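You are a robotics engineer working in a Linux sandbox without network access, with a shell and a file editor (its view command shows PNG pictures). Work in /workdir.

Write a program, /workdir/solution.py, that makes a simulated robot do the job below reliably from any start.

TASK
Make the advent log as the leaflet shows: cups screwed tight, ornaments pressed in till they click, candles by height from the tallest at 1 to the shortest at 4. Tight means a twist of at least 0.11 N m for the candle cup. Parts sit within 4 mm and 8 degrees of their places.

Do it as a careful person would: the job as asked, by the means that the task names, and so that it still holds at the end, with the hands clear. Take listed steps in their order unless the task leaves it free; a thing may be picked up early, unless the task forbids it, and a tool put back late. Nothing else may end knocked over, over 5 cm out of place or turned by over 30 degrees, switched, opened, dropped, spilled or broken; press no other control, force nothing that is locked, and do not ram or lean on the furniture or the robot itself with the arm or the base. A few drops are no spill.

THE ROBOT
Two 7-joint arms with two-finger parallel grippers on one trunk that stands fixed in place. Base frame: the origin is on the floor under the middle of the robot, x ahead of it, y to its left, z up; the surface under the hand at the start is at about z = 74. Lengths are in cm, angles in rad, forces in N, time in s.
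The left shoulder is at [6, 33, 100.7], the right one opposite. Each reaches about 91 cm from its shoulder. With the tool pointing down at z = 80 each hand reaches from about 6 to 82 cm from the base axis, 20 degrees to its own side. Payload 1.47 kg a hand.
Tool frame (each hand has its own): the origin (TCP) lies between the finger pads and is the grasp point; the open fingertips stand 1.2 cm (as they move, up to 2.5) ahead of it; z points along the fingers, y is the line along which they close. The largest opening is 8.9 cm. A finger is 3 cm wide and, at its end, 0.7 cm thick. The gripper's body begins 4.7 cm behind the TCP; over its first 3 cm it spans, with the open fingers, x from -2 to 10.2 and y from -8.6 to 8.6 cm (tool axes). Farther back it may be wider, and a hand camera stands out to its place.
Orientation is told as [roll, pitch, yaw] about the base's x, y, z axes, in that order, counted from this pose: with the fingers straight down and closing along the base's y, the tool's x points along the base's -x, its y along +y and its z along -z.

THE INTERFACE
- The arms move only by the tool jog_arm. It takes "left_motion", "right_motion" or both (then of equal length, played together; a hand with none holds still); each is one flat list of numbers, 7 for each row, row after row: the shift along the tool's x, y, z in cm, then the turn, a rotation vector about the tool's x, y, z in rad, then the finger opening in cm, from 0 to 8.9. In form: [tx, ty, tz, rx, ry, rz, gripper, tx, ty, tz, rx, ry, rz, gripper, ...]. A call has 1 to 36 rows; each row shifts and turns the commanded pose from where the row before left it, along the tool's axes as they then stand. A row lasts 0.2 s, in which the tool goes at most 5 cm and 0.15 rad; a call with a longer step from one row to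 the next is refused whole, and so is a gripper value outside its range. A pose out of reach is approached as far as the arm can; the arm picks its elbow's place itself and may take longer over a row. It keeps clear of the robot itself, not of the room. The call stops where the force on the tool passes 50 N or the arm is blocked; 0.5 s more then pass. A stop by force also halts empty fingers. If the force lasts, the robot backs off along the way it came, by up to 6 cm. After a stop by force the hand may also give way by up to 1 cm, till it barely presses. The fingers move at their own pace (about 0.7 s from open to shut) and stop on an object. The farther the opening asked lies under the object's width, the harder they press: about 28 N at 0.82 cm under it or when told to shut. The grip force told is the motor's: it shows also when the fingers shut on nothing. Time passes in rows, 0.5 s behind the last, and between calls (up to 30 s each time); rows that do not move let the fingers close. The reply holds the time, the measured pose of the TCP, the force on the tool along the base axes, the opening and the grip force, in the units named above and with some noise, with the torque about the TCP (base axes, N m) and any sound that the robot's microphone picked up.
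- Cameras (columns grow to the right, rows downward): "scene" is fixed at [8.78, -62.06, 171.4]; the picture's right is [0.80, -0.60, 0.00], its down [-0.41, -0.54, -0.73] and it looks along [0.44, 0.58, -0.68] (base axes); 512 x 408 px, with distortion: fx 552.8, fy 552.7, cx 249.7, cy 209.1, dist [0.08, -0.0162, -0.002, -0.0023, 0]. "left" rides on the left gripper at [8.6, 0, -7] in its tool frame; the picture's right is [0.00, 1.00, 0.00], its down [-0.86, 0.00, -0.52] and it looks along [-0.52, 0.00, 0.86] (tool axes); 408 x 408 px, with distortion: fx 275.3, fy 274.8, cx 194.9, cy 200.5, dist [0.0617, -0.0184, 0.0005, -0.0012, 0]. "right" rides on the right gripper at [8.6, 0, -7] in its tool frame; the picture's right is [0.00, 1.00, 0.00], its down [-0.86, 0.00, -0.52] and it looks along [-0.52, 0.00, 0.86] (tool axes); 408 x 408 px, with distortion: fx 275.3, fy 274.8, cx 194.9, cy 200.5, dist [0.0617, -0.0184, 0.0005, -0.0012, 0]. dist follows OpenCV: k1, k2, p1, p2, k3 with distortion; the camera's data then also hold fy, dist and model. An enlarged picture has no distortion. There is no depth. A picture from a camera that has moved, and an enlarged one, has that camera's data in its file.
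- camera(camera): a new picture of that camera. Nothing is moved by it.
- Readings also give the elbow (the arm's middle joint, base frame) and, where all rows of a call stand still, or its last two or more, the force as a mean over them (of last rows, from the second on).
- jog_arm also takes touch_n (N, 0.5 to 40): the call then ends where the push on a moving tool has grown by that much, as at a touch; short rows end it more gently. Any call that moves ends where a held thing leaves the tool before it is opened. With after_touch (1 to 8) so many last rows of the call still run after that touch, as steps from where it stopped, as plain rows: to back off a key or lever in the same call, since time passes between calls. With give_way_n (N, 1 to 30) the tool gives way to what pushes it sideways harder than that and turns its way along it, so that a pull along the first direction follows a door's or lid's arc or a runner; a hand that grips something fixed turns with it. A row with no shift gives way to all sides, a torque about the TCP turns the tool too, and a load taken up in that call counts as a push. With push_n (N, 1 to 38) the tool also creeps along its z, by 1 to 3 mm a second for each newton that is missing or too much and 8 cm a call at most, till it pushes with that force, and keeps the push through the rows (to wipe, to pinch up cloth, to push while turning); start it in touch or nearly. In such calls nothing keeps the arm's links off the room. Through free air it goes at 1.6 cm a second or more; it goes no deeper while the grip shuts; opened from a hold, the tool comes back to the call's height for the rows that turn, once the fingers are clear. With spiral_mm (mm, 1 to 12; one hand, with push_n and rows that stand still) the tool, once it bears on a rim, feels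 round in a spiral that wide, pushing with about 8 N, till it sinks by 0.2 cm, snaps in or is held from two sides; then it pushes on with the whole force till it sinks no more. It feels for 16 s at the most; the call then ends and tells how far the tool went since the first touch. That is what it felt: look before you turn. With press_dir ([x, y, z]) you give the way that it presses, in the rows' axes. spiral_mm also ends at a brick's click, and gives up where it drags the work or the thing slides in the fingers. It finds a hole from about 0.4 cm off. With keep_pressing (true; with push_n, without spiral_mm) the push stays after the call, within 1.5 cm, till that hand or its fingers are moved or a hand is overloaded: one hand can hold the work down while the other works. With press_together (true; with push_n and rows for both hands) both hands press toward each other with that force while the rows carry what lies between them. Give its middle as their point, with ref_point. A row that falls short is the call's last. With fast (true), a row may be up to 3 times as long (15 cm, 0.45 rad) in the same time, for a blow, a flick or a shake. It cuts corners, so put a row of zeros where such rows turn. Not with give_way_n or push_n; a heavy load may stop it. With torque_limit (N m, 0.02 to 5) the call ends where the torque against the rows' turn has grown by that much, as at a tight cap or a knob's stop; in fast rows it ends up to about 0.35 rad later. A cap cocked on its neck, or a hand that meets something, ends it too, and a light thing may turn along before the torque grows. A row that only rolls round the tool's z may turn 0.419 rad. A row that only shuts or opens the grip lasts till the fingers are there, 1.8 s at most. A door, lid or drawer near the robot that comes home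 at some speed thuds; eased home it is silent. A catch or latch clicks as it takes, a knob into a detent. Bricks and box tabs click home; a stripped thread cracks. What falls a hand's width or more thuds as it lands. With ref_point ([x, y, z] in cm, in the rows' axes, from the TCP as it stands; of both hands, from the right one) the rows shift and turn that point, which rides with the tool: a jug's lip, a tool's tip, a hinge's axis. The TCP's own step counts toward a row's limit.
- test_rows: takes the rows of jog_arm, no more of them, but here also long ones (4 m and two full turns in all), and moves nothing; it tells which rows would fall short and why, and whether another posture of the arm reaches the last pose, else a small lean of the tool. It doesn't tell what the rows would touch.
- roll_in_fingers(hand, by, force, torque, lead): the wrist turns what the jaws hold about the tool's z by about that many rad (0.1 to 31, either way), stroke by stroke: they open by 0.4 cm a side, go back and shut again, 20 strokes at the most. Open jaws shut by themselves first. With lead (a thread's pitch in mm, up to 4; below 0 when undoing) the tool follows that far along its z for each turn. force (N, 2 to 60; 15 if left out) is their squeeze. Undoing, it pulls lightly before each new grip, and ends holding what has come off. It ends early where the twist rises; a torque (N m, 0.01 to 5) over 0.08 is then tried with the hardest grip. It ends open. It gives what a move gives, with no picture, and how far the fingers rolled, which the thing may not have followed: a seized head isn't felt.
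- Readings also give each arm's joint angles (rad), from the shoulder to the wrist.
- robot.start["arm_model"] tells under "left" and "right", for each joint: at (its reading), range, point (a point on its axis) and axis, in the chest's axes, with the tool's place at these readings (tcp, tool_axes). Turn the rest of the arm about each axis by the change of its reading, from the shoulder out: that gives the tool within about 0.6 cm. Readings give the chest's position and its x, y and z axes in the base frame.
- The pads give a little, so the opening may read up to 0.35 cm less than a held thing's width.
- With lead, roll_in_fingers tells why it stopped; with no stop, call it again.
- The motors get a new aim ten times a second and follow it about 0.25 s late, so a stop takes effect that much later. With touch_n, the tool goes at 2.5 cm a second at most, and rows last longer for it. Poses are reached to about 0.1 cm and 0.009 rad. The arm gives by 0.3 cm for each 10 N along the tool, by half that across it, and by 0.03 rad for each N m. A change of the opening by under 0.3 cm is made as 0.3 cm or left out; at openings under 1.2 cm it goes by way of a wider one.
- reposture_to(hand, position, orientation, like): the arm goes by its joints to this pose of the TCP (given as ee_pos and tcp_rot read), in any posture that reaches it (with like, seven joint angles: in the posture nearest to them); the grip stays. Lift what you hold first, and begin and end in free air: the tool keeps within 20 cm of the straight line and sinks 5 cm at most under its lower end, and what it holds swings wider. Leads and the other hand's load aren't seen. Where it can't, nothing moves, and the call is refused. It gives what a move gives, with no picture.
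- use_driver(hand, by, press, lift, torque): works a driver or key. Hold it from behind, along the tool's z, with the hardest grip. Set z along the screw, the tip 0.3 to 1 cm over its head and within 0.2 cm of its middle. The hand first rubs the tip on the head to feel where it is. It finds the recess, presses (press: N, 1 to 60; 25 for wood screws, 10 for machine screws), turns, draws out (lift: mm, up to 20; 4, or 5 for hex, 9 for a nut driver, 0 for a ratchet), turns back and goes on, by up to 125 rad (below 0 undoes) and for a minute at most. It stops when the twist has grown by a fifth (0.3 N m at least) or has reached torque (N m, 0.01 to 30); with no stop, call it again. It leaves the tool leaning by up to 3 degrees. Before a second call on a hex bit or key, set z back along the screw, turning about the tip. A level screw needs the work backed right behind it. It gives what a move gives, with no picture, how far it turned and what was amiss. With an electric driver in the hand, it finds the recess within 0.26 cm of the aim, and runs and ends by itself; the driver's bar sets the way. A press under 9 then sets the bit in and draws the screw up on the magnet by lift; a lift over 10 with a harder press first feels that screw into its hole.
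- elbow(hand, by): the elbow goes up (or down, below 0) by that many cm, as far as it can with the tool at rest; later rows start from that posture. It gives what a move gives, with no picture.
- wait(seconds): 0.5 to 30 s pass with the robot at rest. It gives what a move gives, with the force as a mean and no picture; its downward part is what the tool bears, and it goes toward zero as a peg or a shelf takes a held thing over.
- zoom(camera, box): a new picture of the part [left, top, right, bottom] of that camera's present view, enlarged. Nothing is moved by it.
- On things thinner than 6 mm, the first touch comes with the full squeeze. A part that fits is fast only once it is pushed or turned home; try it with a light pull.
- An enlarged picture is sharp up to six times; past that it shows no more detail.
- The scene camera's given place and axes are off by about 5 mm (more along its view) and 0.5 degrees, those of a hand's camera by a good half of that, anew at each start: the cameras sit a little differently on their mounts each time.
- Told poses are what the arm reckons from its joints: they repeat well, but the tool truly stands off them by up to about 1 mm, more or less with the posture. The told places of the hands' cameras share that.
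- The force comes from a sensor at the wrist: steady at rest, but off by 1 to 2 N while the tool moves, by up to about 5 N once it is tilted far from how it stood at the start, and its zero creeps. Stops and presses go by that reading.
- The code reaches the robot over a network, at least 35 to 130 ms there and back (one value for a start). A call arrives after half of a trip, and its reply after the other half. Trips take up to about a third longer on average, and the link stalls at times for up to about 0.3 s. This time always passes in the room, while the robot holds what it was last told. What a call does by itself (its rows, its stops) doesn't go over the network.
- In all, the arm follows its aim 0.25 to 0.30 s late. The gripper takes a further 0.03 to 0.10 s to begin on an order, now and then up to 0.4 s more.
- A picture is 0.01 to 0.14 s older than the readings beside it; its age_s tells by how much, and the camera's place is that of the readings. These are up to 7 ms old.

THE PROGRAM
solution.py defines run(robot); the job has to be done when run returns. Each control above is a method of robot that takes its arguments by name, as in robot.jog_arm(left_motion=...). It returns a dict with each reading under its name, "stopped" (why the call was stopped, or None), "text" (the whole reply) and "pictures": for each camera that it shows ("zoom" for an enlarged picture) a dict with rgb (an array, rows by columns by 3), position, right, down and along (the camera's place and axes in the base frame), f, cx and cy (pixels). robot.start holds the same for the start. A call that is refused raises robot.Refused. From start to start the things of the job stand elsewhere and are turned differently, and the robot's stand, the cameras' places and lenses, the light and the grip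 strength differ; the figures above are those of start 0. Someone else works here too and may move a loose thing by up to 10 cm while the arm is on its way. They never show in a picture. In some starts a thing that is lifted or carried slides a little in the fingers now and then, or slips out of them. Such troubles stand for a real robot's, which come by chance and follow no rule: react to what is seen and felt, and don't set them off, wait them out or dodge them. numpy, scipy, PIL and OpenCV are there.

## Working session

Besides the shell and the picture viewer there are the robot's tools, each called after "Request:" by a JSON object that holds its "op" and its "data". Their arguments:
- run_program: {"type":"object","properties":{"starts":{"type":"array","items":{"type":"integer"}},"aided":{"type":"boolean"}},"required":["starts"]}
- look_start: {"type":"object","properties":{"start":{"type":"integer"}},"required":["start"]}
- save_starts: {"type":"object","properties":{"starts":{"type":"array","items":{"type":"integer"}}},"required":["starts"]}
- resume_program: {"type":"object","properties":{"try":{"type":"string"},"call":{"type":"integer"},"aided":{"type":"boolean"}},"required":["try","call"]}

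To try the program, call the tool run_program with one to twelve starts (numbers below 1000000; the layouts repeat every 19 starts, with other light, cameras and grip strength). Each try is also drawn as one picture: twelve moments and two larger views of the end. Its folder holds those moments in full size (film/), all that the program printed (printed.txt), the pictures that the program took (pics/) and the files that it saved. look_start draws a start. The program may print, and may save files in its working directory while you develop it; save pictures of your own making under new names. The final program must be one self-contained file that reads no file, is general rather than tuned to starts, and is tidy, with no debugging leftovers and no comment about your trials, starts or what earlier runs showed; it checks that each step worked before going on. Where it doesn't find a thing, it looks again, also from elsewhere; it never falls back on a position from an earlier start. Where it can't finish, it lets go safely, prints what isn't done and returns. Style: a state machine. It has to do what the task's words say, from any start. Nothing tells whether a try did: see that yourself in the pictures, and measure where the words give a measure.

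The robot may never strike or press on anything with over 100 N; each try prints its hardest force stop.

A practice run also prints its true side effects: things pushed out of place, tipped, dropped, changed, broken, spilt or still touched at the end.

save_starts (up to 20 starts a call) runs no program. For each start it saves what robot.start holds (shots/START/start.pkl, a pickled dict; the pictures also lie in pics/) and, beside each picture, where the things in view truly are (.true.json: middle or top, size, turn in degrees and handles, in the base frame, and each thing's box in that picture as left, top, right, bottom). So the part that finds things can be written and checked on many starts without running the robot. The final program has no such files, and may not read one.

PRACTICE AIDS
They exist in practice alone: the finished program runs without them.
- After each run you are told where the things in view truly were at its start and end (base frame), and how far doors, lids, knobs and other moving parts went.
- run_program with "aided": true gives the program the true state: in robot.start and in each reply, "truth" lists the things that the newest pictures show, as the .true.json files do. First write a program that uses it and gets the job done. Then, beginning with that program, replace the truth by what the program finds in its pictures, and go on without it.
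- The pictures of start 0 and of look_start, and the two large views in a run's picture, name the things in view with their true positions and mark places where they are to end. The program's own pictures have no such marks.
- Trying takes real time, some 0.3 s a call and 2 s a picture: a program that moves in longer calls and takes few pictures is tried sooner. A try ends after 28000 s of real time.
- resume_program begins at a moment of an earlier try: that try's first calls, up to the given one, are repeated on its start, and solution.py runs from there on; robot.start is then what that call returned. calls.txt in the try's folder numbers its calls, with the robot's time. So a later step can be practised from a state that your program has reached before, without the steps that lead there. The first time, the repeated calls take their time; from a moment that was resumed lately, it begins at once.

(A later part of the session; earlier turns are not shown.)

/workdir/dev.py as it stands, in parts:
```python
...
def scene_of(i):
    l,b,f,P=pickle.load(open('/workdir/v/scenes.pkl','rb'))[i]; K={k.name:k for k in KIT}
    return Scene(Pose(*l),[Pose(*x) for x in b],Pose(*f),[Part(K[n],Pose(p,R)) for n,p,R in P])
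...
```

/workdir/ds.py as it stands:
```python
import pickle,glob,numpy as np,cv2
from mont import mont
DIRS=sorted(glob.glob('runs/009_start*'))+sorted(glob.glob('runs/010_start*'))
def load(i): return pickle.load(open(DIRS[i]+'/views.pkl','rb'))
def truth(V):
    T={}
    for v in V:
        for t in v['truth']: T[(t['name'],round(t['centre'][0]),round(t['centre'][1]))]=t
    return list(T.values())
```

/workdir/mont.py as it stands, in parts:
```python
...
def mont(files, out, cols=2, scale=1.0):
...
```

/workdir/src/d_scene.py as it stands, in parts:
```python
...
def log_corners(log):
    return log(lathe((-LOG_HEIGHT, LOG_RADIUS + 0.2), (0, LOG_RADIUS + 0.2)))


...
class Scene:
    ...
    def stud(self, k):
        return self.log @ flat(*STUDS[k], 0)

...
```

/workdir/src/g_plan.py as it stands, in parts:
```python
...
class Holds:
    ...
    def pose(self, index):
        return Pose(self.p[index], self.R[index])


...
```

```bash
cd /workdir; cat src/f_arm.py src/g_plan.py
```

```text
# ---------------------------------------------------------------- the robot's body

FINGERS_DOWN = np.diag([-1.0, 1.0, -1.0])
OPEN = 8.9
PAD_HALF, PAD_THICKNESS = 1.5, 0.7
CAMERA_ON_TOOL = Pose(np.array([8.6, 0, -7.0]), np.array([[0, -0.855, -0.5186], [1, 0, 0], [0, -0.5186, 0.855]]))


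def tool_pose(position, angles):
    return Pose(np.array(position, float), Rotation.from_euler('xyz', angles).as_matrix() @ FINGERS_DOWN)


def fingertip(width):
    """How far the fingertips stand ahead of the TCP at this opening."""
    return math.sqrt(4.2 ** 2 - (width / 2 - 1.4) ** 2) - 1.7


def pad_balls(width):
    """The finger pads as balls (x, y, z, radius) in the tool's frame."""
    tip, y = fingertip(width), width / 2
    balls = [(x, y + dy, tip, 0) for x in (-PAD_HALF, -0.5, 0.5, PAD_HALF) for dy in (0, PAD_THICKNESS)]
    balls += [(x, y + 0.35, tip - back, 0.4) for x in (-1.15, -0.4, 0.4, 1.15) for back in (0.6, 1.5, 2.6, 3.8)]
    balls += [(x, y + 0.8, tip - back, 0.6) for x in (-0.4, 0.4) for back in (1.3, 2.4, 3.5, 4.7)]
    return np.vstack([balls, np.array(balls) * [1, -1, 1, 1]])


def body_balls(width):
    """The gripper behind its pads, with its camera."""
    finger = np.array([0, width / 2 + 0.6, fingertip(width) - 5.0, 1.1])
    knuckle = np.array([0, np.interp(width, [0, 3, 5, OPEN], [4.3, 5.6, 6.4, 7.7]),
                        np.interp(width, [0, 3, 5, OPEN], [-4.3, -4.8, -5.4, -6.9]), 1.1])
    balls = np.vstack([np.linspace(finger, knuckle, 4), np.linspace(knuckle, [0, 4.2, -9.5, 1.3], 4)[1:],
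                       [(0, 3.2, -6.8, 2.1), (0, 2.3, -9.8, 3.2), (0, 1.6, -13, 3.8)]])
    return np.vstack([balls, balls * [1, -1, 1, 1], [(0, 0, -6.8, 2.1), (0, 0, -17, 4.2), (-4.0, 0, -10, 2.7),
                                                     (9.2, 0, -8.2, 2.1), (6.8, 0, -10, 1.3), (4.8, 0, -11.3, 1.3)]])


def hand_balls(width):
    return np.vstack([pad_balls(width), body_balls(width)])


def placed_balls(balls, p, R):
    """Balls of the tool's frame in the room, for one pose or for many."""
    centres = balls[:, :3] @ np.swapaxes(R, -1, -2) + p[..., None, :]
    return np.concatenate([centres, np.broadcast_to(balls[:, 3:], centres.shape[:-1] + (1,))], -1)


class Linkage:
    """One arm's kinematics, for many postures at once."""

    def __init__(self, start, hand):
        model, axes = start['arm_model'][hand], np.array(start['chest axes']).T
        chest = Pose(np.array(start['chest position'], float), axes)
        self.side, self.at, self.limits = SIDE[hand], np.array(model['at']), np.array(model['range'])
        self.points, self.axes = chest(model['point']), unit(np.array(model['axis']) @ axes.T)
        self.tool = chest @ Pose(np.array(model['tcp']), turn(rotvec_of(np.array(model['tool_axes']).T)))
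        self.cross = np.array([np.cross(np.eye(3), axis) for axis in self.axes])
        self.shoulder = self.points[0]

    def forward(self, q):
        """The tool's place and axes, and a point and the axis of each joint."""
        R, t = np.tile(np.eye(3), (len(q), 1, 1)), np.zeros((len(q), 3))
        points, axes = [], []
        for point, axis, K, angle in zip(self.points, self.axes, self.cross, (q - self.at).T[..., None, None]):
            points.append(R @ point + t)
            axes.append(R @ axis)
            R = R @ (np.eye(3) + np.sin(angle) * K + (1 - np.cos(angle)) * (K @ K))
            t = points[-1] - R @ point
        return R @ self.tool.p + t, R @ self.tool.R, np.stack(points, 1), np.stack(axes, 1)

    def tool_at(self, q):
        p, R, _, _ = self.forward(q[None])
        return Pose(p[0], R[0])

    def jacobian(self, q):
        p, R, points, axes = self.forward(q)
        return p, R, np.concatenate([np.cross(axes, p[:, None] - points), axes], 2).transpose(0, 2, 1)

    def inverse(self, p, R, near=None):
        """Elbow-up postures for these tool poses, and which of them reach their pose."""
        if near is None:
            wrist = p - 24 * R[:, :, 2] - self.shoulder
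            q = np.tile([0, 0.4, 0, 1.5, 0, 1.1, 0], (len(p), 1))
            q[:, 0] = -self.side * np.arctan2(wrist[:, 1], wrist[:, 0])
            twist = np.swapaxes(self.forward(q)[1], 1, 2) @ R
            sense = np.sign(self.axes[6] @ self.tool.axis)
            q[:, 6] = sense * np.arctan2(twist[:, 1, 0] - twist[:, 0, 1], twist[:, 0, 0] + twist[:, 1, 1])
        else:
            q = np.array(np.broadcast_to(near, (len(p), 7)))
        scale = np.array([1, 1, 1, 20, 20, 20.0])
        for _ in range(12):
            here, axes, J = self.jacobian(q)
            error = np.c_[p - here, rotvec_of(R @ np.swapaxes(axes, 1, 2))] * scale
            J = J * scale[:, None] * [1, 1, 0, 1, 1, 1, 1]
            step = (np.swapaxes(J, 1, 2) @ np.linalg.solve(J @ np.swapaxes(J, 1, 2) + np.eye(6), error[..., None]))[..., 0]
            q += step * np.minimum(1, 0.6 / (np.abs(step).max(1, keepdims=True) + 1e-9))
        if near is None:
            q[:, 6] = (q[:, 6] + np.pi) % (2 * np.pi) - np.pi
        return q, np.linalg.norm(error, axis=1) < 0.05

    def strain(self, q):
        """How awkward postures are: 0 for easy ones, infinite near a limit, a stretched arm or a straight wrist."""
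        spare = np.minimum(q - self.limits[:, 0], self.limits[:, 1] - q).min(1)
        stretch, wrist = q[:, 3] - 0.65, np.abs(q[:, 5]) - 0.25
        strain = ramp(spare, 0.5, 0.15) + 2 * ramp(stretch, 0.45, 0) + ramp(wrist, 0.35, 0) + ramp(abs(q[:, 4]), 1, 2)
        return np.where((spare > 0.15) & (stretch > 0) & (wrist > 0) & (q[:, 1] > -1.2), strain, np.inf)

    def arm_balls(self, q):
        """The arm from the elbow to the flange, as balls."""
        p, R, points, axes = self.forward(q)
        elbow, wrist = points[:, 3], points[:, 5]
        bend = wrist + axes[:, 4] * np.sum((elbow - wrist) * axes[:, 4], 1, keepdims=True)
        centres = [elbow, *(wrist + (bend - wrist) * k for k in (0, 0.2, 0.4, 0.6, 0.8)),
                   p - 22 * R[:, :, 2], p - 27 * R[:, :, 2], (elbow + self.shoulder) / 2]
        radii = np.broadcast_to(np.array([7.5, 6, 6, 6, 6.5, 7, 5, 5, 7.5])[:, None], (len(q), 9, 1))
        return np.concatenate([np.stack(centres, 1), radii], 2)


class Arm(Linkage):
    """One arm with its readings, its gripper and its camera."""

    def __init__(self, robot, hand):
        super().__init__(robot.start, hand)
        self.robot, self.hand, self.camera, self.opening = robot, hand, Camera(), OPEN
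        self.lens = robot.start['pictures'][hand]
        self.read(robot.start)

    def read(self, reply):
        self.pose = tool_pose(reply[self.hand + '_ee_pos'], reply[self.hand + '_tcp_rot'])
        self.q, self.force, self.torque = (np.array(reply[f'{self.hand}_{name}'])
                                           for name in ('joint angles', 'wrist_force', 'ft_torque'))
        self.width, self.stopped, self.text = reply[self.hand + '_width'], reply.get('stopped'), reply.get('text', '')
        return not self.stopped

    @property
    def balls(self):
        return np.vstack([placed_balls(hand_balls(self.width), self.pose.p, self.pose.R), self.arm_balls(self.q[None])[0]])

    @property
    def eye(self):
        return self.pose @ CAMERA_ON_TOOL @ self.camera.mount

    def heard(self, *sounds):
        return any(sound in line for line in self.text.splitlines() if line.startswith('heard') for sound in sounds)

    def jog(self, steps, **options):
        """Runs steps (shift and turn along the tool's axes); False if the robot stopped before their end."""
        for first in range(0, len(steps), 36):
            rows = [float(x) for step in steps[first:first + 36] for x in (*step, self.opening)]
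            if not self.read(self.robot.jog_arm(**{self.hand + '_motion': rows}, **options)):
                return False
        return True

    def move(self, *poses, step=2.5, **options):
        """Goes straight to each pose in turn."""
        steps, here = [], self.pose
        for pose in poses:
            shift, twist = pose.p - here.p, rotvec_of(here.R.T @ pose.R)
            count = max(1, math.ceil(max(np.linalg.norm(shift) / step, np.linalg.norm(twist) / 0.12)))
            steps += [[*((here.R @ turn(twist * k / count)).T @ shift / count), *(twist / count)] for k in range(count)]
            here = pose
        return self.jog(steps, **options)

    def rest(self, rows=2, **options):
        return self.jog([[0] * 6] * rows, **options)

    def grip(self, opening):
        self.opening = float(np.clip(opening, 0, OPEN))
        return self.rest(1)

    def take_posture(self, q):
        pose = self.tool_at(q)
        angles = Rotation.from_matrix(pose.R @ FINGERS_DOWN).as_euler('xyz')
        return self.read(self.robot.reposture_to(hand=self.hand, position=pose.p.tolist(), orientation=angles.tolist(),
                                                 like=q.tolist()))

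    def picture(self, box):
        return self.robot.zoom(camera=self.hand, box=[int(round(x)) for x in box])['pictures']['zoom']

    def box_round(self, point, size):
        """The part of the camera's picture that shows that many cm round a point; None if it is out of view."""
        local, side = self.eye.inverse()(point), self.lens['rgb'].shape[0]
        middle = self.lens['f'] * local[:2] / max(local[2], 1e-3) + [self.lens['cx'], self.lens['cy']]
        if local[2] < 3 or middle.min() < 0 or middle.max() > side:
            return None
        half = np.clip(self.lens['f'] * size / local[2] / 2, side / 12, side / 2)
        middle = np.clip(middle, half, side - half)
        return [*(middle - half), *(middle + half)]


# ---------------------------------------------------------------- room to move

PAD_MARGIN, BODY_MARGIN, ARM_MARGIN = 0.15, 0.5, 1.0
SIDE_LIMIT, FAR_LIMIT = 56.0, 97.0
FAR = 4.0


class Room:
    """What an arm has to keep clear of."""

    def __init__(self, solids, balls=np.zeros((0, 4))):
        self.solids, self.balls = solids, balls

    def gap(self, balls):
        """The least distance of each set of balls from anything, up to FAR."""
        x, y, z, radius = balls.reshape(-1, 4).T.astype(np.float32)
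        gap = np.minimum(np.minimum(z - TABLE + 0.05, np.minimum(SIDE_LIMIT - y, FAR_LIMIT - x)) - radius, FAR)
        points, low, size = np.stack([x, y, z], 1), z - radius - FAR, radius + FAR
        for solid in self.solids:
            extent = np.abs(solid.pose.R) @ (solid.half if len(solid.half) == 3 else (solid.half[0], *solid.half))
            (cx, cy, cz), (ex, ey, ez) = solid.pose.p, extent
            near = np.flatnonzero((low < cz + ez) & (abs(x - cx) < size + ex) & (abs(y - cy) < size + ey))
            gap[near] = np.minimum(gap[near], solid.distance(points[near]) - radius[near])
        if len(self.balls):
            near = np.flatnonzero((radius > 1.5) & np.all(abs(points - self.balls[:, :3].mean(0))
                                                         < np.ptp(self.balls[:, :3], axis=0) + 12, 1))
            apart = cdist(points[near], self.balls[:, :3]) - self.balls[:, 3] - 1.5
            gap[near] = np.minimum(gap[near], apart.min(1, initial=FAR) - radius[near])
        return gap.reshape(balls.shape[:-1]).min(-1)


def padded_hand(width, load=None):
    """The hand's balls with their margins, and those of what it holds."""
    balls = [pad_balls(width) + [0, 0, 0, PAD_MARGIN], body_balls(width) + [0, 0, 0, BODY_MARGIN]]
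    return np.vstack(balls + ([] if load is None else [load]))


def part_balls(kind, pose):
    """A part in that pose, as balls."""
    balls = []
    for solid in kind.solids:
        radius, half = solid.half
        reach = max(half - radius / 2, 0)
        centres = (pose @ solid.pose)(np.outer(np.linspace(-reach, reach, 1 + math.ceil(2 * reach)), UP))
        balls.append(np.c_[centres, np.full(len(centres), radius)])
    return np.vstack(balls)


def posture_gaps(arm, room, q, hand):
    p, R, _, _ = arm.forward(q)
    return np.minimum(room.gap(placed_balls(hand, p, R)), room.gap(arm.arm_balls(q)) - ARM_MARGIN)


def postures(arm, room, p, R):
    """For tool poses: a posture for each, and its strain (infinite where there is none with room for the arm)."""
    q, reached = arm.inverse(p, R)
    reached &= room.gap(arm.arm_balls(q)) > ARM_MARGIN
    return q, np.where(reached, arm.strain(q), np.inf)


def line_posture(arm, room, q, goal, hand=None):
    """The posture after a straight move of the tool from posture q; None if the move does not work."""
    p = np.linspace(arm.tool_at(q).p, goal.p, 5)[1:]
    R = np.tile(goal.R, (len(p), 1, 1))
    path, reached = arm.inverse(p, R, q)
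    inside = np.all((path > arm.limits[:, 0] + 0.03) & (path < arm.limits[:, 1] - 0.03)) and path[:, 3].min() > 0.5
    clear = hand is None or room.gap(placed_balls(hand, p, R)).min() > -0.05
    return path[-1] if reached.all() and inside and clear else None


def raised(arm, q, height):
    """A posture with the tool that much higher, drawn back toward the shoulder as far as it has to be."""
    if not height:
        return q
    pose = arm.tool_at(q)
    back = unit((arm.shoulder - pose.p) * [1, 1, 0])
    p = pose.p + UP * height + np.outer([0, 2, 4, 7, 10, 14], back)
    options, reached = arm.inverse(p, np.tile(pose.R, (len(p), 1, 1)), q)
    reached &= (options[:, 3] > 0.6) & np.all((options > arm.limits[:, 0] + 0.02) & (options < arm.limits[:, 1] - 0.02), 1)
    return options[reached.argmax()] if reached.any() else None


def find_way(arm, room, start, goal, hand):
    """Postures to pass, joint by joint, from start to goal over all things; None if there is no way."""
    ends = posture_gaps(arm, room, np.array([start, goal]), hand)
    for up, down in sorted(itertools.product((0, 3, 6, 10, 15, 22), repeat=2), key=sum):
        stops = [start, raised(arm, start, up), raised(arm, goal, down), goal]
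        if any(q is None for q in stops):
            continue
        path = np.vstack([np.linspace(a, b, 2 + int(np.abs(b - a).max() / 0.04)) for a, b in zip(stops, stops[1:])])
        gone = np.cumsum(np.r_[0, np.linalg.norm(np.diff(arm.forward(path)[0], axis=0), axis=1)])
        wanted = np.minimum(np.minimum(ends[0] + 0.15 * gone, ends[1] + 0.15 * (gone[-1] - gone)) - 0.5, 2.0)
        if np.all(posture_gaps(arm, room, path, hand) > wanted):
            return [q for q, before in zip(stops[1:], stops) if q is not before]
    return None


def viewpoint(point, distance, yaw, elevation):
    """The tool pose whose camera looks at the point from that distance and direction."""
    R = turn(UP * yaw) @ turn([0, elevation - math.asin(CAMERA_ON_TOOL.axis[2]), 0]) @ FINGERS_DOWN
    return Pose(point - R @ (CAMERA_ON_TOOL.axis * distance + CAMERA_ON_TOOL.p), R)


# ---------------------------------------------------------------- ways to hold a part

SPINS = np.radians(np.arange(0, 360, 15))
LEANS = (0, 10, 20, 32, 45, 55, 65, 75, 87, 100, 115, 130, 145, 160, 180)
BACK_OFF = 7.0


@dataclass
class Grip:
    """A place on a part where the pads can close."""
    height: float
    width: float
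    depths: tuple       # how far the fingertips may reach past it
    spins: tuple = None  # from which sides; None for all
    cost: float = 0.0


def grips_of(kind):
    if kind is STAR:
        return [Grip(8.3, 0.79, (1.0, 2.0), (0, 180)), Grip(9.12, 4.87, (0.15, 0.28, 0.8), (90, 270), 1.0),
                Grip(4.4, 0.55, (0.35, 1.0), None, 1.0), Grip(1.7, 1.55, (0.3, 0.55, 1.0), None, 1.5)]
    if kind in CANDLES:
        return [Grip(max(kind.length - 2.6, 3.0), 1.97, (0.5, 1.0, 1.6))]
    return [{CUP: Grip(2.7, 2.9, (0.6, 1.2, 1.9)), CONE: Grip(2.5, 2.88, (0.5, 0.85, 1.2)),
             TOADSTOOL: Grip(3.2, 3.28, (0.5, 1.0, 1.5))}[kind]]


@dataclass
class Holds:
    """Tool poses in a part's frame: one row for each way to hold it, one column for each spin round its axis."""
    p: np.ndarray
    R: np.ndarray
    width: np.ndarray
    cost: np.ndarray

    @classmethod
    def spun(cls, poses, widths, costs):
        spins = turn(np.outer(SPINS, UP))
        return cls(np.einsum('sij,hj->hsi', spins, [pose.p for pose in poses]),
                   spins @ np.array([pose.R for pose in poses])[:, None], np.array(widths), np.array(costs))

    @property
    def lean(self):
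        return angle_between(self.R[:, 0, :, 2], -UP)

    def pose(self, index):
        return Pose(self.p[index], self.R[index])


@functools.cache
def holds_of(kind):
    poses, widths, costs = [], [], []
    for grip in grips_of(kind):
        for lean, side, depth, off in itertools.product(LEANS, (0, np.pi), grip.depths, (0, -0.7, 0.7)):
            if not (lean in (0, 180) and (side or off)):
                R = turn([0, math.radians(lean), 0]) @ FINGERS_DOWN @ turn(UP * side)
                poses.append(Pose(UP * grip.height - R @ [off, 0, fingertip(grip.width) - depth], R))
                widths.append(grip.width)
                cost = grip.cost + 0.4 / depth + abs(off) + min(lean, 90) / 25
                costs.append([cost if not grip.spins or round(math.degrees(spin)) in grip.spins else np.inf for spin in SPINS])
    holds = Holds.spun(poses, widths, costs)
    for width in set(widths):
        rows = holds.width == width
        balls = placed_balls(padded_hand(width + 0.6), holds.p[rows], holds.R[rows])
        gap = np.min([solid.distance(balls[..., :3]) for solid in kind.solids], 0) - balls[..., 3]
        holds.cost[rows] += np.where(gap.min(-1) > -0.05, 0, np.inf)
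    return holds


class Station:
    """What each hold costs one arm with the part in one pose, and the posture and opening that go with it."""

    def __init__(self, arm, room, pose, holds, wanted):
        self.arm, self.room, self.pose, self.holds = arm, room, pose, holds
        p, R = pose(holds.p), pose.R @ holds.R
        self.cost, self.opening = np.full(p.shape[:2], np.inf), np.zeros(p.shape[:2])
        self.q = np.zeros((*p.shape[:2], 7))
        wanted = wanted & (R[..., 2, 2] < -0.1) & (np.linalg.norm(p - 24 * R[..., 2] - arm.shoulder, axis=-1) < 73)
        for width in set(holds.width):
            rows = wanted & (holds.width == width)[:, None]
            rows[rows] = Room([]).gap(placed_balls(padded_hand(width)[::2], p[rows], R[rows])) > 0
            shut = room.gap(placed_balls(padded_hand(width), p[rows], R[rows]))
            rows[rows], shut = shut > 0, shut[shut > 0]
            for play, price in ((0.7, 1.5), (1.5, 0.0)):
                gap = np.minimum(shut, room.gap(placed_balls(padded_hand(width + play), p[rows], R[rows])))
                cost = np.where(gap > 0, price + 1.5 * ramp(gap, 0.5, 0), np.inf)
                self.opening[rows] = np.where(cost < self.cost[rows], width + play, self.opening[rows])
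                self.cost[rows] = np.minimum(cost, self.cost[rows])
        rows = np.isfinite(self.cost)
        if rows.any():
            self.q[rows], strain = postures(arm, room, p[rows], R[rows])
            self.cost[rows] += strain

    def tool(self, index):
        return self.pose @ self.holds.pose(index)

    def works(self, index, lift):
        """Whether the open hand can come and go along its axis, and the shut hand straight up."""
        tool, q = self.tool(index), self.q[index]
        if (line_posture(self.arm, self.room, q, tool.shifted(-BACK_OFF * tool.axis), padded_hand(self.opening[index])) is None
                or line_posture(self.arm, self.room, q, tool.shifted(UP * lift), padded_hand(self.holds.width[index[0]])) is None):
            self.cost[index] = np.inf
        return np.isfinite(self.cost[index])


@dataclass
class Goal:
    """A pose to bring a part to."""
    pose: Pose
    slot: object = None
    cost: float = 0.0
    same_side: bool = False     # the part may not be spun round its own axis


@dataclass
class Transfer:
    cost: float
    part: Part
    goal: Goal
    pick: Station
    take: tuple
    place: Station
    put: tuple


def lift_of(kind):
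    return 3.6 if kind in CANDLES else 2.8


def best_transfer(part, goal, pick, place):
    """The cheapest hold that works both where the part is and at its goal; None if there is none."""
    for _ in range(60):
        cost = (pick.cost + pick.holds.cost)[:, :, None] + place.cost[:, None, :]
        cost = cost + 0.15 * np.abs(pick.q[:, :, None, 6] - place.q[:, None, :, 6])
        if goal.same_side:
            cost = np.where((np.arange(len(SPINS))[:, None] - np.arange(len(SPINS))) % (len(SPINS) // 2), np.inf, cost)
        hold, take, put = peak(-cost)
        if not np.isfinite(cost[hold, take, put]):
            break
        if pick.works((hold, take), lift_of(part.kind)) and place.works((hold, put), lift_of(part.kind)):
            return Transfer(cost[hold, take, put] + goal.cost, part, goal, pick, (hold, take), place, (hold, put))
    return None
```

```bash
cd /workdir; cat dev.py; cat t13.py; ls runs | tail -30; cat solution.py | head -150
```

```text
import sys,glob,pickle,time
exec(''.join(open(f).read() for f in sorted(glob.glob('/workdir/src/*.py'))))
from ds import load,truth,mont
DEBUG=0
np.set_printoptions(precision=3,suppress=True,linewidth=170)
def dataset(i):
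    V=load(i); cams={h:Camera() for h in HANDS}
    for h in HANDS: cams[h].balance([v['rgb'] for v in V if v['hand']==h and v['tag']==('wide',0)])
    out=[]
    for v in V:
        balls=np.zeros((0,4))
        if 'hand_balls' in globals():
            b=hand_balls(v['w']); T=tool_pose(v['pos'],v['rot']); balls=np.c_[T(b[:,:3]),b[:,3]]
        w=View(v,cams[v['hand']],balls); w.tag=v['tag']; w.hand=v['hand']; w.raw=v; out.append(w)
    return out,cams,truth(V)
def setup(i):
    W,cams,T=dataset(i); sc=Scene()
    log=find_log([w for w in W if w.tag[0]=='log'])
    sc.log,n=fit_log([w for w in W if w.tag[0] in('log','tile')],log,list(cams.values()))
    sc.boards,sc.leaflet=find_furniture([w for w in W if w.tag[0]=='wide'],sc.log)
    return W,cams,T,sc
def tname(k): return {'cup':'candle cup','cone':'frosted cone','toadstool':'wooden toadstool','star':'star pick'}.get(k.name,k.name)
def compare(p,T):
    c=p.pose(UP*p.kind.length/2)
    t=min((t for t in T if t['name']==tname(p.kind)),key=lambda t:np.linalg.norm(c-t['centre']))
    return c-t['centre'],np.degrees(p.tilt)-t['tilt'],t
def draw(view,parts,scale=1):
    im=cv2.resize(view.rgb[...,::-1],None,fx=scale,fy=scale)
    for p in parts:
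        if view.shows(p.middle,3):
            for col,P,n in outline(view,visible_pieces(p.kind,p.pose,None)):
                for u in (view.project(P)+.5)*scale-.5: cv2.circle(im,(int(round(u[0]*16)),int(round(u[1]*16))),14,(0,255,0),-1,cv2.LINE_AA,4)
    return im
def scene_of(i):
    l,b,f,P=pickle.load(open('/workdir/v/scenes.pkl','rb'))[i]; K={k.name:k for k in KIT}
    return Scene(Pose(*l),[Pose(*x) for x in b],Pose(*f),[Part(K[n],Pose(p,R)) for n,p,R in P])
class FakeRobot:
    def __init__(s,i): s.start=pickle.load(open('/workdir/shots/%d/start.pkl'%i,'rb'))
from dev import *
for i in map(int,sys.argv[1:]):
    sc=scene_of(i); rb=FakeRobot(i); arms=[Arm(rb,h) for h in HANDS]; t0=time.time()
    print('layout',i,sc.log.p[:2])
    for fam in ('cup','cone','toadstool','star','candle'):
        todo=[p for p in sc.parts if p.kind.family==fam]
        free={'cup':[sc.stud(k).shifted(UP*.3) for k in range(4)],'candle':[sc.stud(k).shifted(UP*1.2) for k in range(4)]}.get(fam) or [sc.log@flat(*h,-1.1,np.pi/2) for h in HOLES[fam]]
        slots=list(enumerate(free))
        while todo:
            best=None;info=[]
            for p in todo:
                room=Room(sc.platforms+sc.leaflet_solids+[s for o in sc.parts if o is not p for s in o.solids]); H=holds_of(p.kind)
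                for a in arms:
                    pick=Station(a,room,p.frame,H,np.isfinite(H.cost)); ok=np.isfinite(pick.cost).any(1)
                    info.append((p.middle.round().tolist(),round(np.degrees(p.tilt)),a.hand,np.unique(np.degrees(H.lean[ok]).round()).tolist()))
                    if not ok.any(): continue
                    for k,g in slots:
                        if fam=='candle' and CANDLES[k] is not p.kind: continue
                        t=best_transfer(p,Goal(g,k),pick,Station(a,room,g,H,ok[:,None]))
                        if t and (not best or t.cost<best.cost): best=t
            if not best:
                print('   NONE',fam,[x for x in info if x[3]] or info)
                for p in todo: sc.parts.remove(p)
                break
            p=best.part; H=best.pick.holds
            if p.tilt>.1 or H.lean[best.take[0]]>.01 or best.cost>3: print('  ',p.kind.name,p.middle.round(),round(np.degrees(p.tilt)),best.pick.arm.hand,'slot',best.goal.slot,'lean',round(np.degrees(H.lean[best.take[0]])),'w',H.width[best.take[0]],'cost %.1f = %.1f %.1f %.1f'%(best.cost,H.cost[best.take],best.pick.cost[best.take],best.place.cost[best.put]))
            p.pose=best.goal.pose; todo.remove(p); slots=[s for s in slots if s[0]!=best.goal.slot]
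    print('   %.1f s'%(time.time()-t0))
003_start0
004_start0
005_start0
008_start114
008_start133
008_start152
008_start19
008_start38
008_start57
008_start76
008_start95
009_start190
009_start191
009_start192
009_start193
009_start194
009_start195
009_start196
009_start197
009_start198
009_start199
010_start200
010_start201
010_start202
010_start203
010_start204
010_start205
010_start206
010_start207
010_start208
import numpy as np, time, pickle, math
from scipy.spatial.transform import Rotation as Rot
R0=np.diag([-1.,1,-1])
def rot_of(rpy): return Rot.from_euler('xyz',rpy).as_matrix()@R0
def rpy_of(R): return Rot.from_matrix(R@R0).as_euler('xyz')
class Dev:
    def __init__(s,robot):
        s.r=robot; s.last=dict(robot.start); s.grip={'left':8.9,'right':8.9}; s.pics=[]
    def upd(s,r):
        s.last.update(r); return r
    def pose(s,h): return np.array(s.last[h+'_ee_pos']),rot_of(s.last[h+'_tcp_rot'])
    def rows(s,h,way,grip=None,step=4.0,turn=0.13):
        p,R=s.pose(h); out=[]
        g=s.grip[h] if grip is None else grip
        for q,Q in way:
            q=np.array(q,float); Q=R if Q is None else Q
            rv=Rot.from_matrix(R.T@Q).as_rotvec()
            n=max(1,math.ceil(max(np.linalg.norm(q-p)/step,np.linalg.norm(rv)/turn)))
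            d=(q-p)/n; dR=Rot.from_rotvec(rv/n).as_matrix()
            for i in range(n):
                out.append([*(R.T@d),*(rv/n),g]); R=R@dR
            p=q
        s.grip[h]=g
        return out
    def go(s,h,way,grip=None,step=4.0,turn=0.13,**kw):
        rows=s.rows(h,way,grip,step,turn)
        for i in range(0,len(rows),36):
            r=s.upd(s.r.jog_arm(**{h+'_motion':[float(x) for row in rows[i:i+36] for x in row]},**kw))
            if r['stopped']: print('STOP',r['stopped']); break
        return r
    def hold(s,h,n=1,grip=None,**kw):
        if grip is not None: s.grip[h]=grip
        return s.upd(s.r.jog_arm(**{h+'_motion':[0,0,0,0,0,0,s.grip[h]]*n},**kw))
    def cam(s,h):
        p,R=s.pose(h)
        a=np.array([-0.5186,0,0.855]); 
        return p+R@np.array([8.6,0,-7]),R@np.array([[0,1,0],np.cross(a,[0,1,0]),a]).T
    def zoom(s,h,pt,size):
        c,C=s.cam(h); v=C.T@(np.array(pt)-c); P=s.r.start['pictures'][h]
        u=P['f']*v[:2]/v[2]+[P['cx'],P['cy']]; w=max(34,P['f']*size/v[2]/2)
        u=np.clip(u,w,408-w)
        r=s.r.zoom(camera=h,box=[int(u[0]-w),int(u[1]-w),int(u[0]+w),int(u[1]+w)])
        return r
    def show(s,h,tag=''):
        L=s.last; print(tag,'t',L['time'],L[h+'_ee_pos'],L[h+'_tcp_rot'],'F',L[h+'_wrist_force'],'T',L[h+'_ft_torque'],'w',L[h+'_width'],L[h+'_grasp_force'],'stop',L['stopped'])
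def look_pose(pt,dist,yaw,elev):
    """tool pose whose camera sees pt in its middle from dist, elev degrees above horizon"""
    pitch=-np.radians(58.76-elev)
    R=rot_of([0,pitch,np.radians(yaw)])
    a=R@np.array([-0.5186,0,0.855])
    return np.array(pt)-a*dist-R@np.array([8.6,0,-7]),R
def keep(d,h,r,tag):
    P=dict(list(r['pictures'].values())[0]); P['hand']=h; P['tag']=tag
    for k in ('left','right'):
        P[k+'_pos']=d.last[k+'_ee_pos']; P[k+'_rot']=d.last[k+'_tcp_rot']; P[k+'_w']=d.last[k+'_width']; P[k+'_q']=d.last[k+'_joint angles']
    P['truth']=r.get('truth'); d.pics.append(P); pickle.dump(d.pics,open('views.pkl','wb'))
def via(d,h,p,yaw,pitch=0,z=None):
    p0,R=d.pose(h); y0=getattr(d,'yaw'+h,0); n=int(abs(yaw-y0)//60)+1
    way=[(p0+(np.array(p)-p0)*(i+1)/n,rot_of([0,np.radians(pitch),np.radians(y0+(yaw-y0)*(i+1)/n)])) for i in range(n)]
    setattr(d,'yaw'+h,yaw); return d.go(h,way)
def extra(r):
    return [l for l in r['text'].split('\n') if not l.startswith(('left_','right_','chest','time','right joints','left joints'))]
def exact(d,h,p,R=None,grip=None,step=4):
    R=d.pose(h)[1] if R is None else R
    d.go(h,[(p,R)],grip,step=step); d.hold(h,1)
    if np.linalg.norm(d.pose(h)[0]-p)>0.03: d.go(h,[(p,R)])
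def tru(r,name): print('   truth',[(t['centre'],t['yaw'],t['tilt']) for t in r.get('truth') or [] if name in t['name']])
import numpy as np
from scipy.spatial.transform import Rotation as Rot
class Kin:
    def __init__(s,start,h):
        m=start['arm_model'][h]; A=np.array(start['chest axes']).T; o=np.array(start['chest position'])
        s.at=np.array(m['at']); s.pts=np.array(m['point'])@A.T+o; s.ax=np.array(m['axis'])@A.T
        s.ax/=np.linalg.norm(s.ax,axis=1)[:,None]
        s.tcp=A@m['tcp']+o; s.R=A@np.array(m['tool_axes']).T; s.lim=np.array(m['range']); s.side=1 if h=='left' else -1
    def fk(s,q):
        q=np.atleast_2d(q); n=len(q); R=np.tile(np.eye(3),(n,1,1)); t=np.zeros((n,3)); P=[];A=[]
        for i in range(7):
            P.append(R@s.pts[i]+t); A.append(R@s.ax[i])
            R=R@Rot.from_rotvec(np.outer(q[:,i]-s.at[i],s.ax[i])).as_matrix(); t=P[-1]-R@s.pts[i]
        return R@s.tcp+t,R@s.R,np.stack(P,1),np.stack(A,1)
    def jac(s,q):
        p,R,P,A=s.fk(q); return p,R,np.concatenate([np.cross(A,p[:,None]-P),A],2).transpose(0,2,1)
    def ik(s,p,R,q0=None):
        if q0 is None:
            d=np.arctan2(p[1]-33*s.side,p[0]-6); q0=np.array([-s.side*d,0.5,0,1.5,0,1.2,0.]); 
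            q0[6]=0
        q=np.array(q0,float)[None]; W=np.array([1,1,1,20,20,20.])
        for it in range(60):
            a,B,J=s.jac(q); e=np.r_[p-a[0],Rot.from_matrix(R@B[0].T).as_rotvec()]*W; J=J[0]*W[:,None]; J[:,2]=0
            dq=J.T@np.linalg.solve(J@J.T+np.eye(6)*1,e); q[0]+=dq*min(1,0.5/max(1e-9,abs(dq).max()))
            q[0,6]=(q[0,6]+np.pi)%(2*np.pi)-np.pi
        return q[0],np.linalg.norm(e)
def run(robot):
    d=Dev(robot); out=[]
    K={h:Kin(robot.start,h) for h in ('left','right')}
    def repo(h,pt,dist,yaw,el):
        while True:
            p,R=look_pose(pt,dist,yaw,el); q,e=K[h].ik(p,R)
            if e<0.01 and q[3]>0.7: break
            pt=np.array(pt)+[-1,0.5*K[h].side,0]
        try: d.upd(robot.reposture_to(hand=h,position=[float(x) for x in p],orientation=[float(x) for x in rpy_of(R)],like=[float(x) for x in q]))
        except robot.Refused as e: print(h,yaw,e)
        if d.last['stopped']: print(d.last['stopped'])
    def grab(h,r,tag):
        P=dict(list(r['pictures'].values())[0]); P['hand']=h; P['tag']=tag
        P['pos']=d.last[h+'_ee_pos']; P['rot']=d.last[h+'_tcp_rot']; P['w']=d.last[h+'_width']; P['q']=d.last[h+'_joint angles']
        P['truth']=r.get('truth'); out.append(P); return P
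    L=[None]
    def wide(h,k,own,tiles=True):
        P=grab(h,robot.zoom(camera=h,box=[0,0,408,408]),('wide',k))
        if tiles:
            for b in ([0,0,204,204],[204,0,408,204],[0,204,204,408],[204,204,408,408]): grab(h,robot.zoom(camera=h,box=b),('tile',k))
        for t in P['truth']:
            if 'log slice' in t['name']: L[0]=np.array(t['centre'][:2]+[78.5])
            if t['name'].split()[-1] in ('candle','cup','cone','toadstool','pick') and ((t['centre'][1]>0)==(h=='left'))==own:
                grab(h,d.zoom(h,t['centre'],max(t['size'])*1.15+3),('part',k,t['name'],t['centre']))
    for h,s in (('right',1),('left',-1)): repo(h,[62,-25*s,74],42,30*s,62)
    for h in K: wide(h,0,True)
    for h,s in (('right',1),('left',-1)):
        repo(h,L[0],25,55*s,45); grab(h,d.zoom(h,L[0],23),('log',0))
        repo(h,L[0],29,125*s,59); grab(h,d.zoom(h,L[0],23),('log',1)); wide(h,2,False,False)
        repo(h,[63,-24*s,74],40,115*s,70); wide(h,1,True)
        if h=='right': grab(h,d.zoom(h,[86,L[0][1]-12,80],20),('leaflet',))
    pickle.dump(out,open('views.pkl','wb'))
```

View /workdir/start0/pics/000_scene.png

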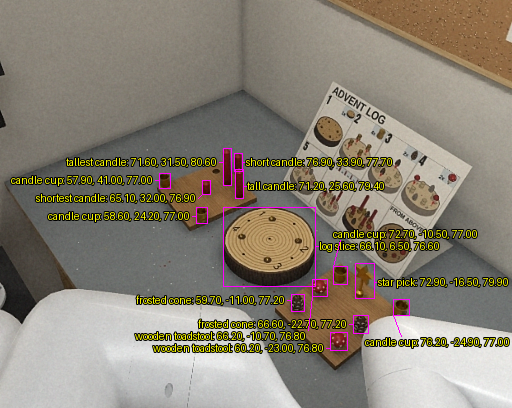

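```bash
cd /workdir; cat > t14.py <<'E'
from dev import *
import matplotlib; matplotlib.use('Agg')
E
python3 -c "import matplotlib" ; cat > t14.py <<'E'
from dev import *
ims=[]
for i in range(19):
    sc=scene_of(i); S=5
    im=np.full((int(60*S),int(104*S),3),200,np.uint8)
    def px(P): P=np.atleast_2d(P); return np.round(np.c_[(52-P[:,1])*S,(90-P[:,0])*S]).astype(np.int32)
    for b in sc.boards: cv2.fillConvexPoly(im,px(b(np.array([[-1,-1,0],[1,-1,0],[1,1,0],[-1,1,0]])*BOARD_SIZE/2)),(120,170,210))
    cv2.fillConvexPoly(im,cv2.convexHull(px(log_corners(sc.log))),(150,210,240))
    cv2.line(im,*[tuple(map(int,x)) for x in px(sc.leaflet([[0,-21,0],[0,21,0]]))],(0,0,0),2)
    for k in range(4): cv2.circle(im,tuple(map(int,px(sc.stud(k).p)[0])),3,(0,0,0),-1)
    for p in sc.parts:
        for col,c in p.kind.pieces:
            cv2.fillConvexPoly(im,cv2.convexHull(px(p.pose(c))),{'brass':(0,140,160),'red':(0,0,200),'brown':(30,40,70),'pale':(255,255,255),'peg':(255,0,0)}[col])
        if p.tilt>.15: cv2.putText(im,'%d'%np.degrees(p.tilt),tuple(map(int,px(p.middle)[0]+[8,-4])),0,.35,(0,90,0),1)
    cv2.putText(im,str(i),(5,20),0,.7,(0,0,0),2)
    ims.append(im)
mont(ims[:10],'v/lay0.png',3,1); mont(ims[10:],'v/lay1.png',3,1)
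E
python3 t14.py
```

```text
Traceback (most recent call last):
  File "<string>", line 1, in <module>
    import matplotlib
ModuleNotFoundError: No module named 'matplotlib'
```

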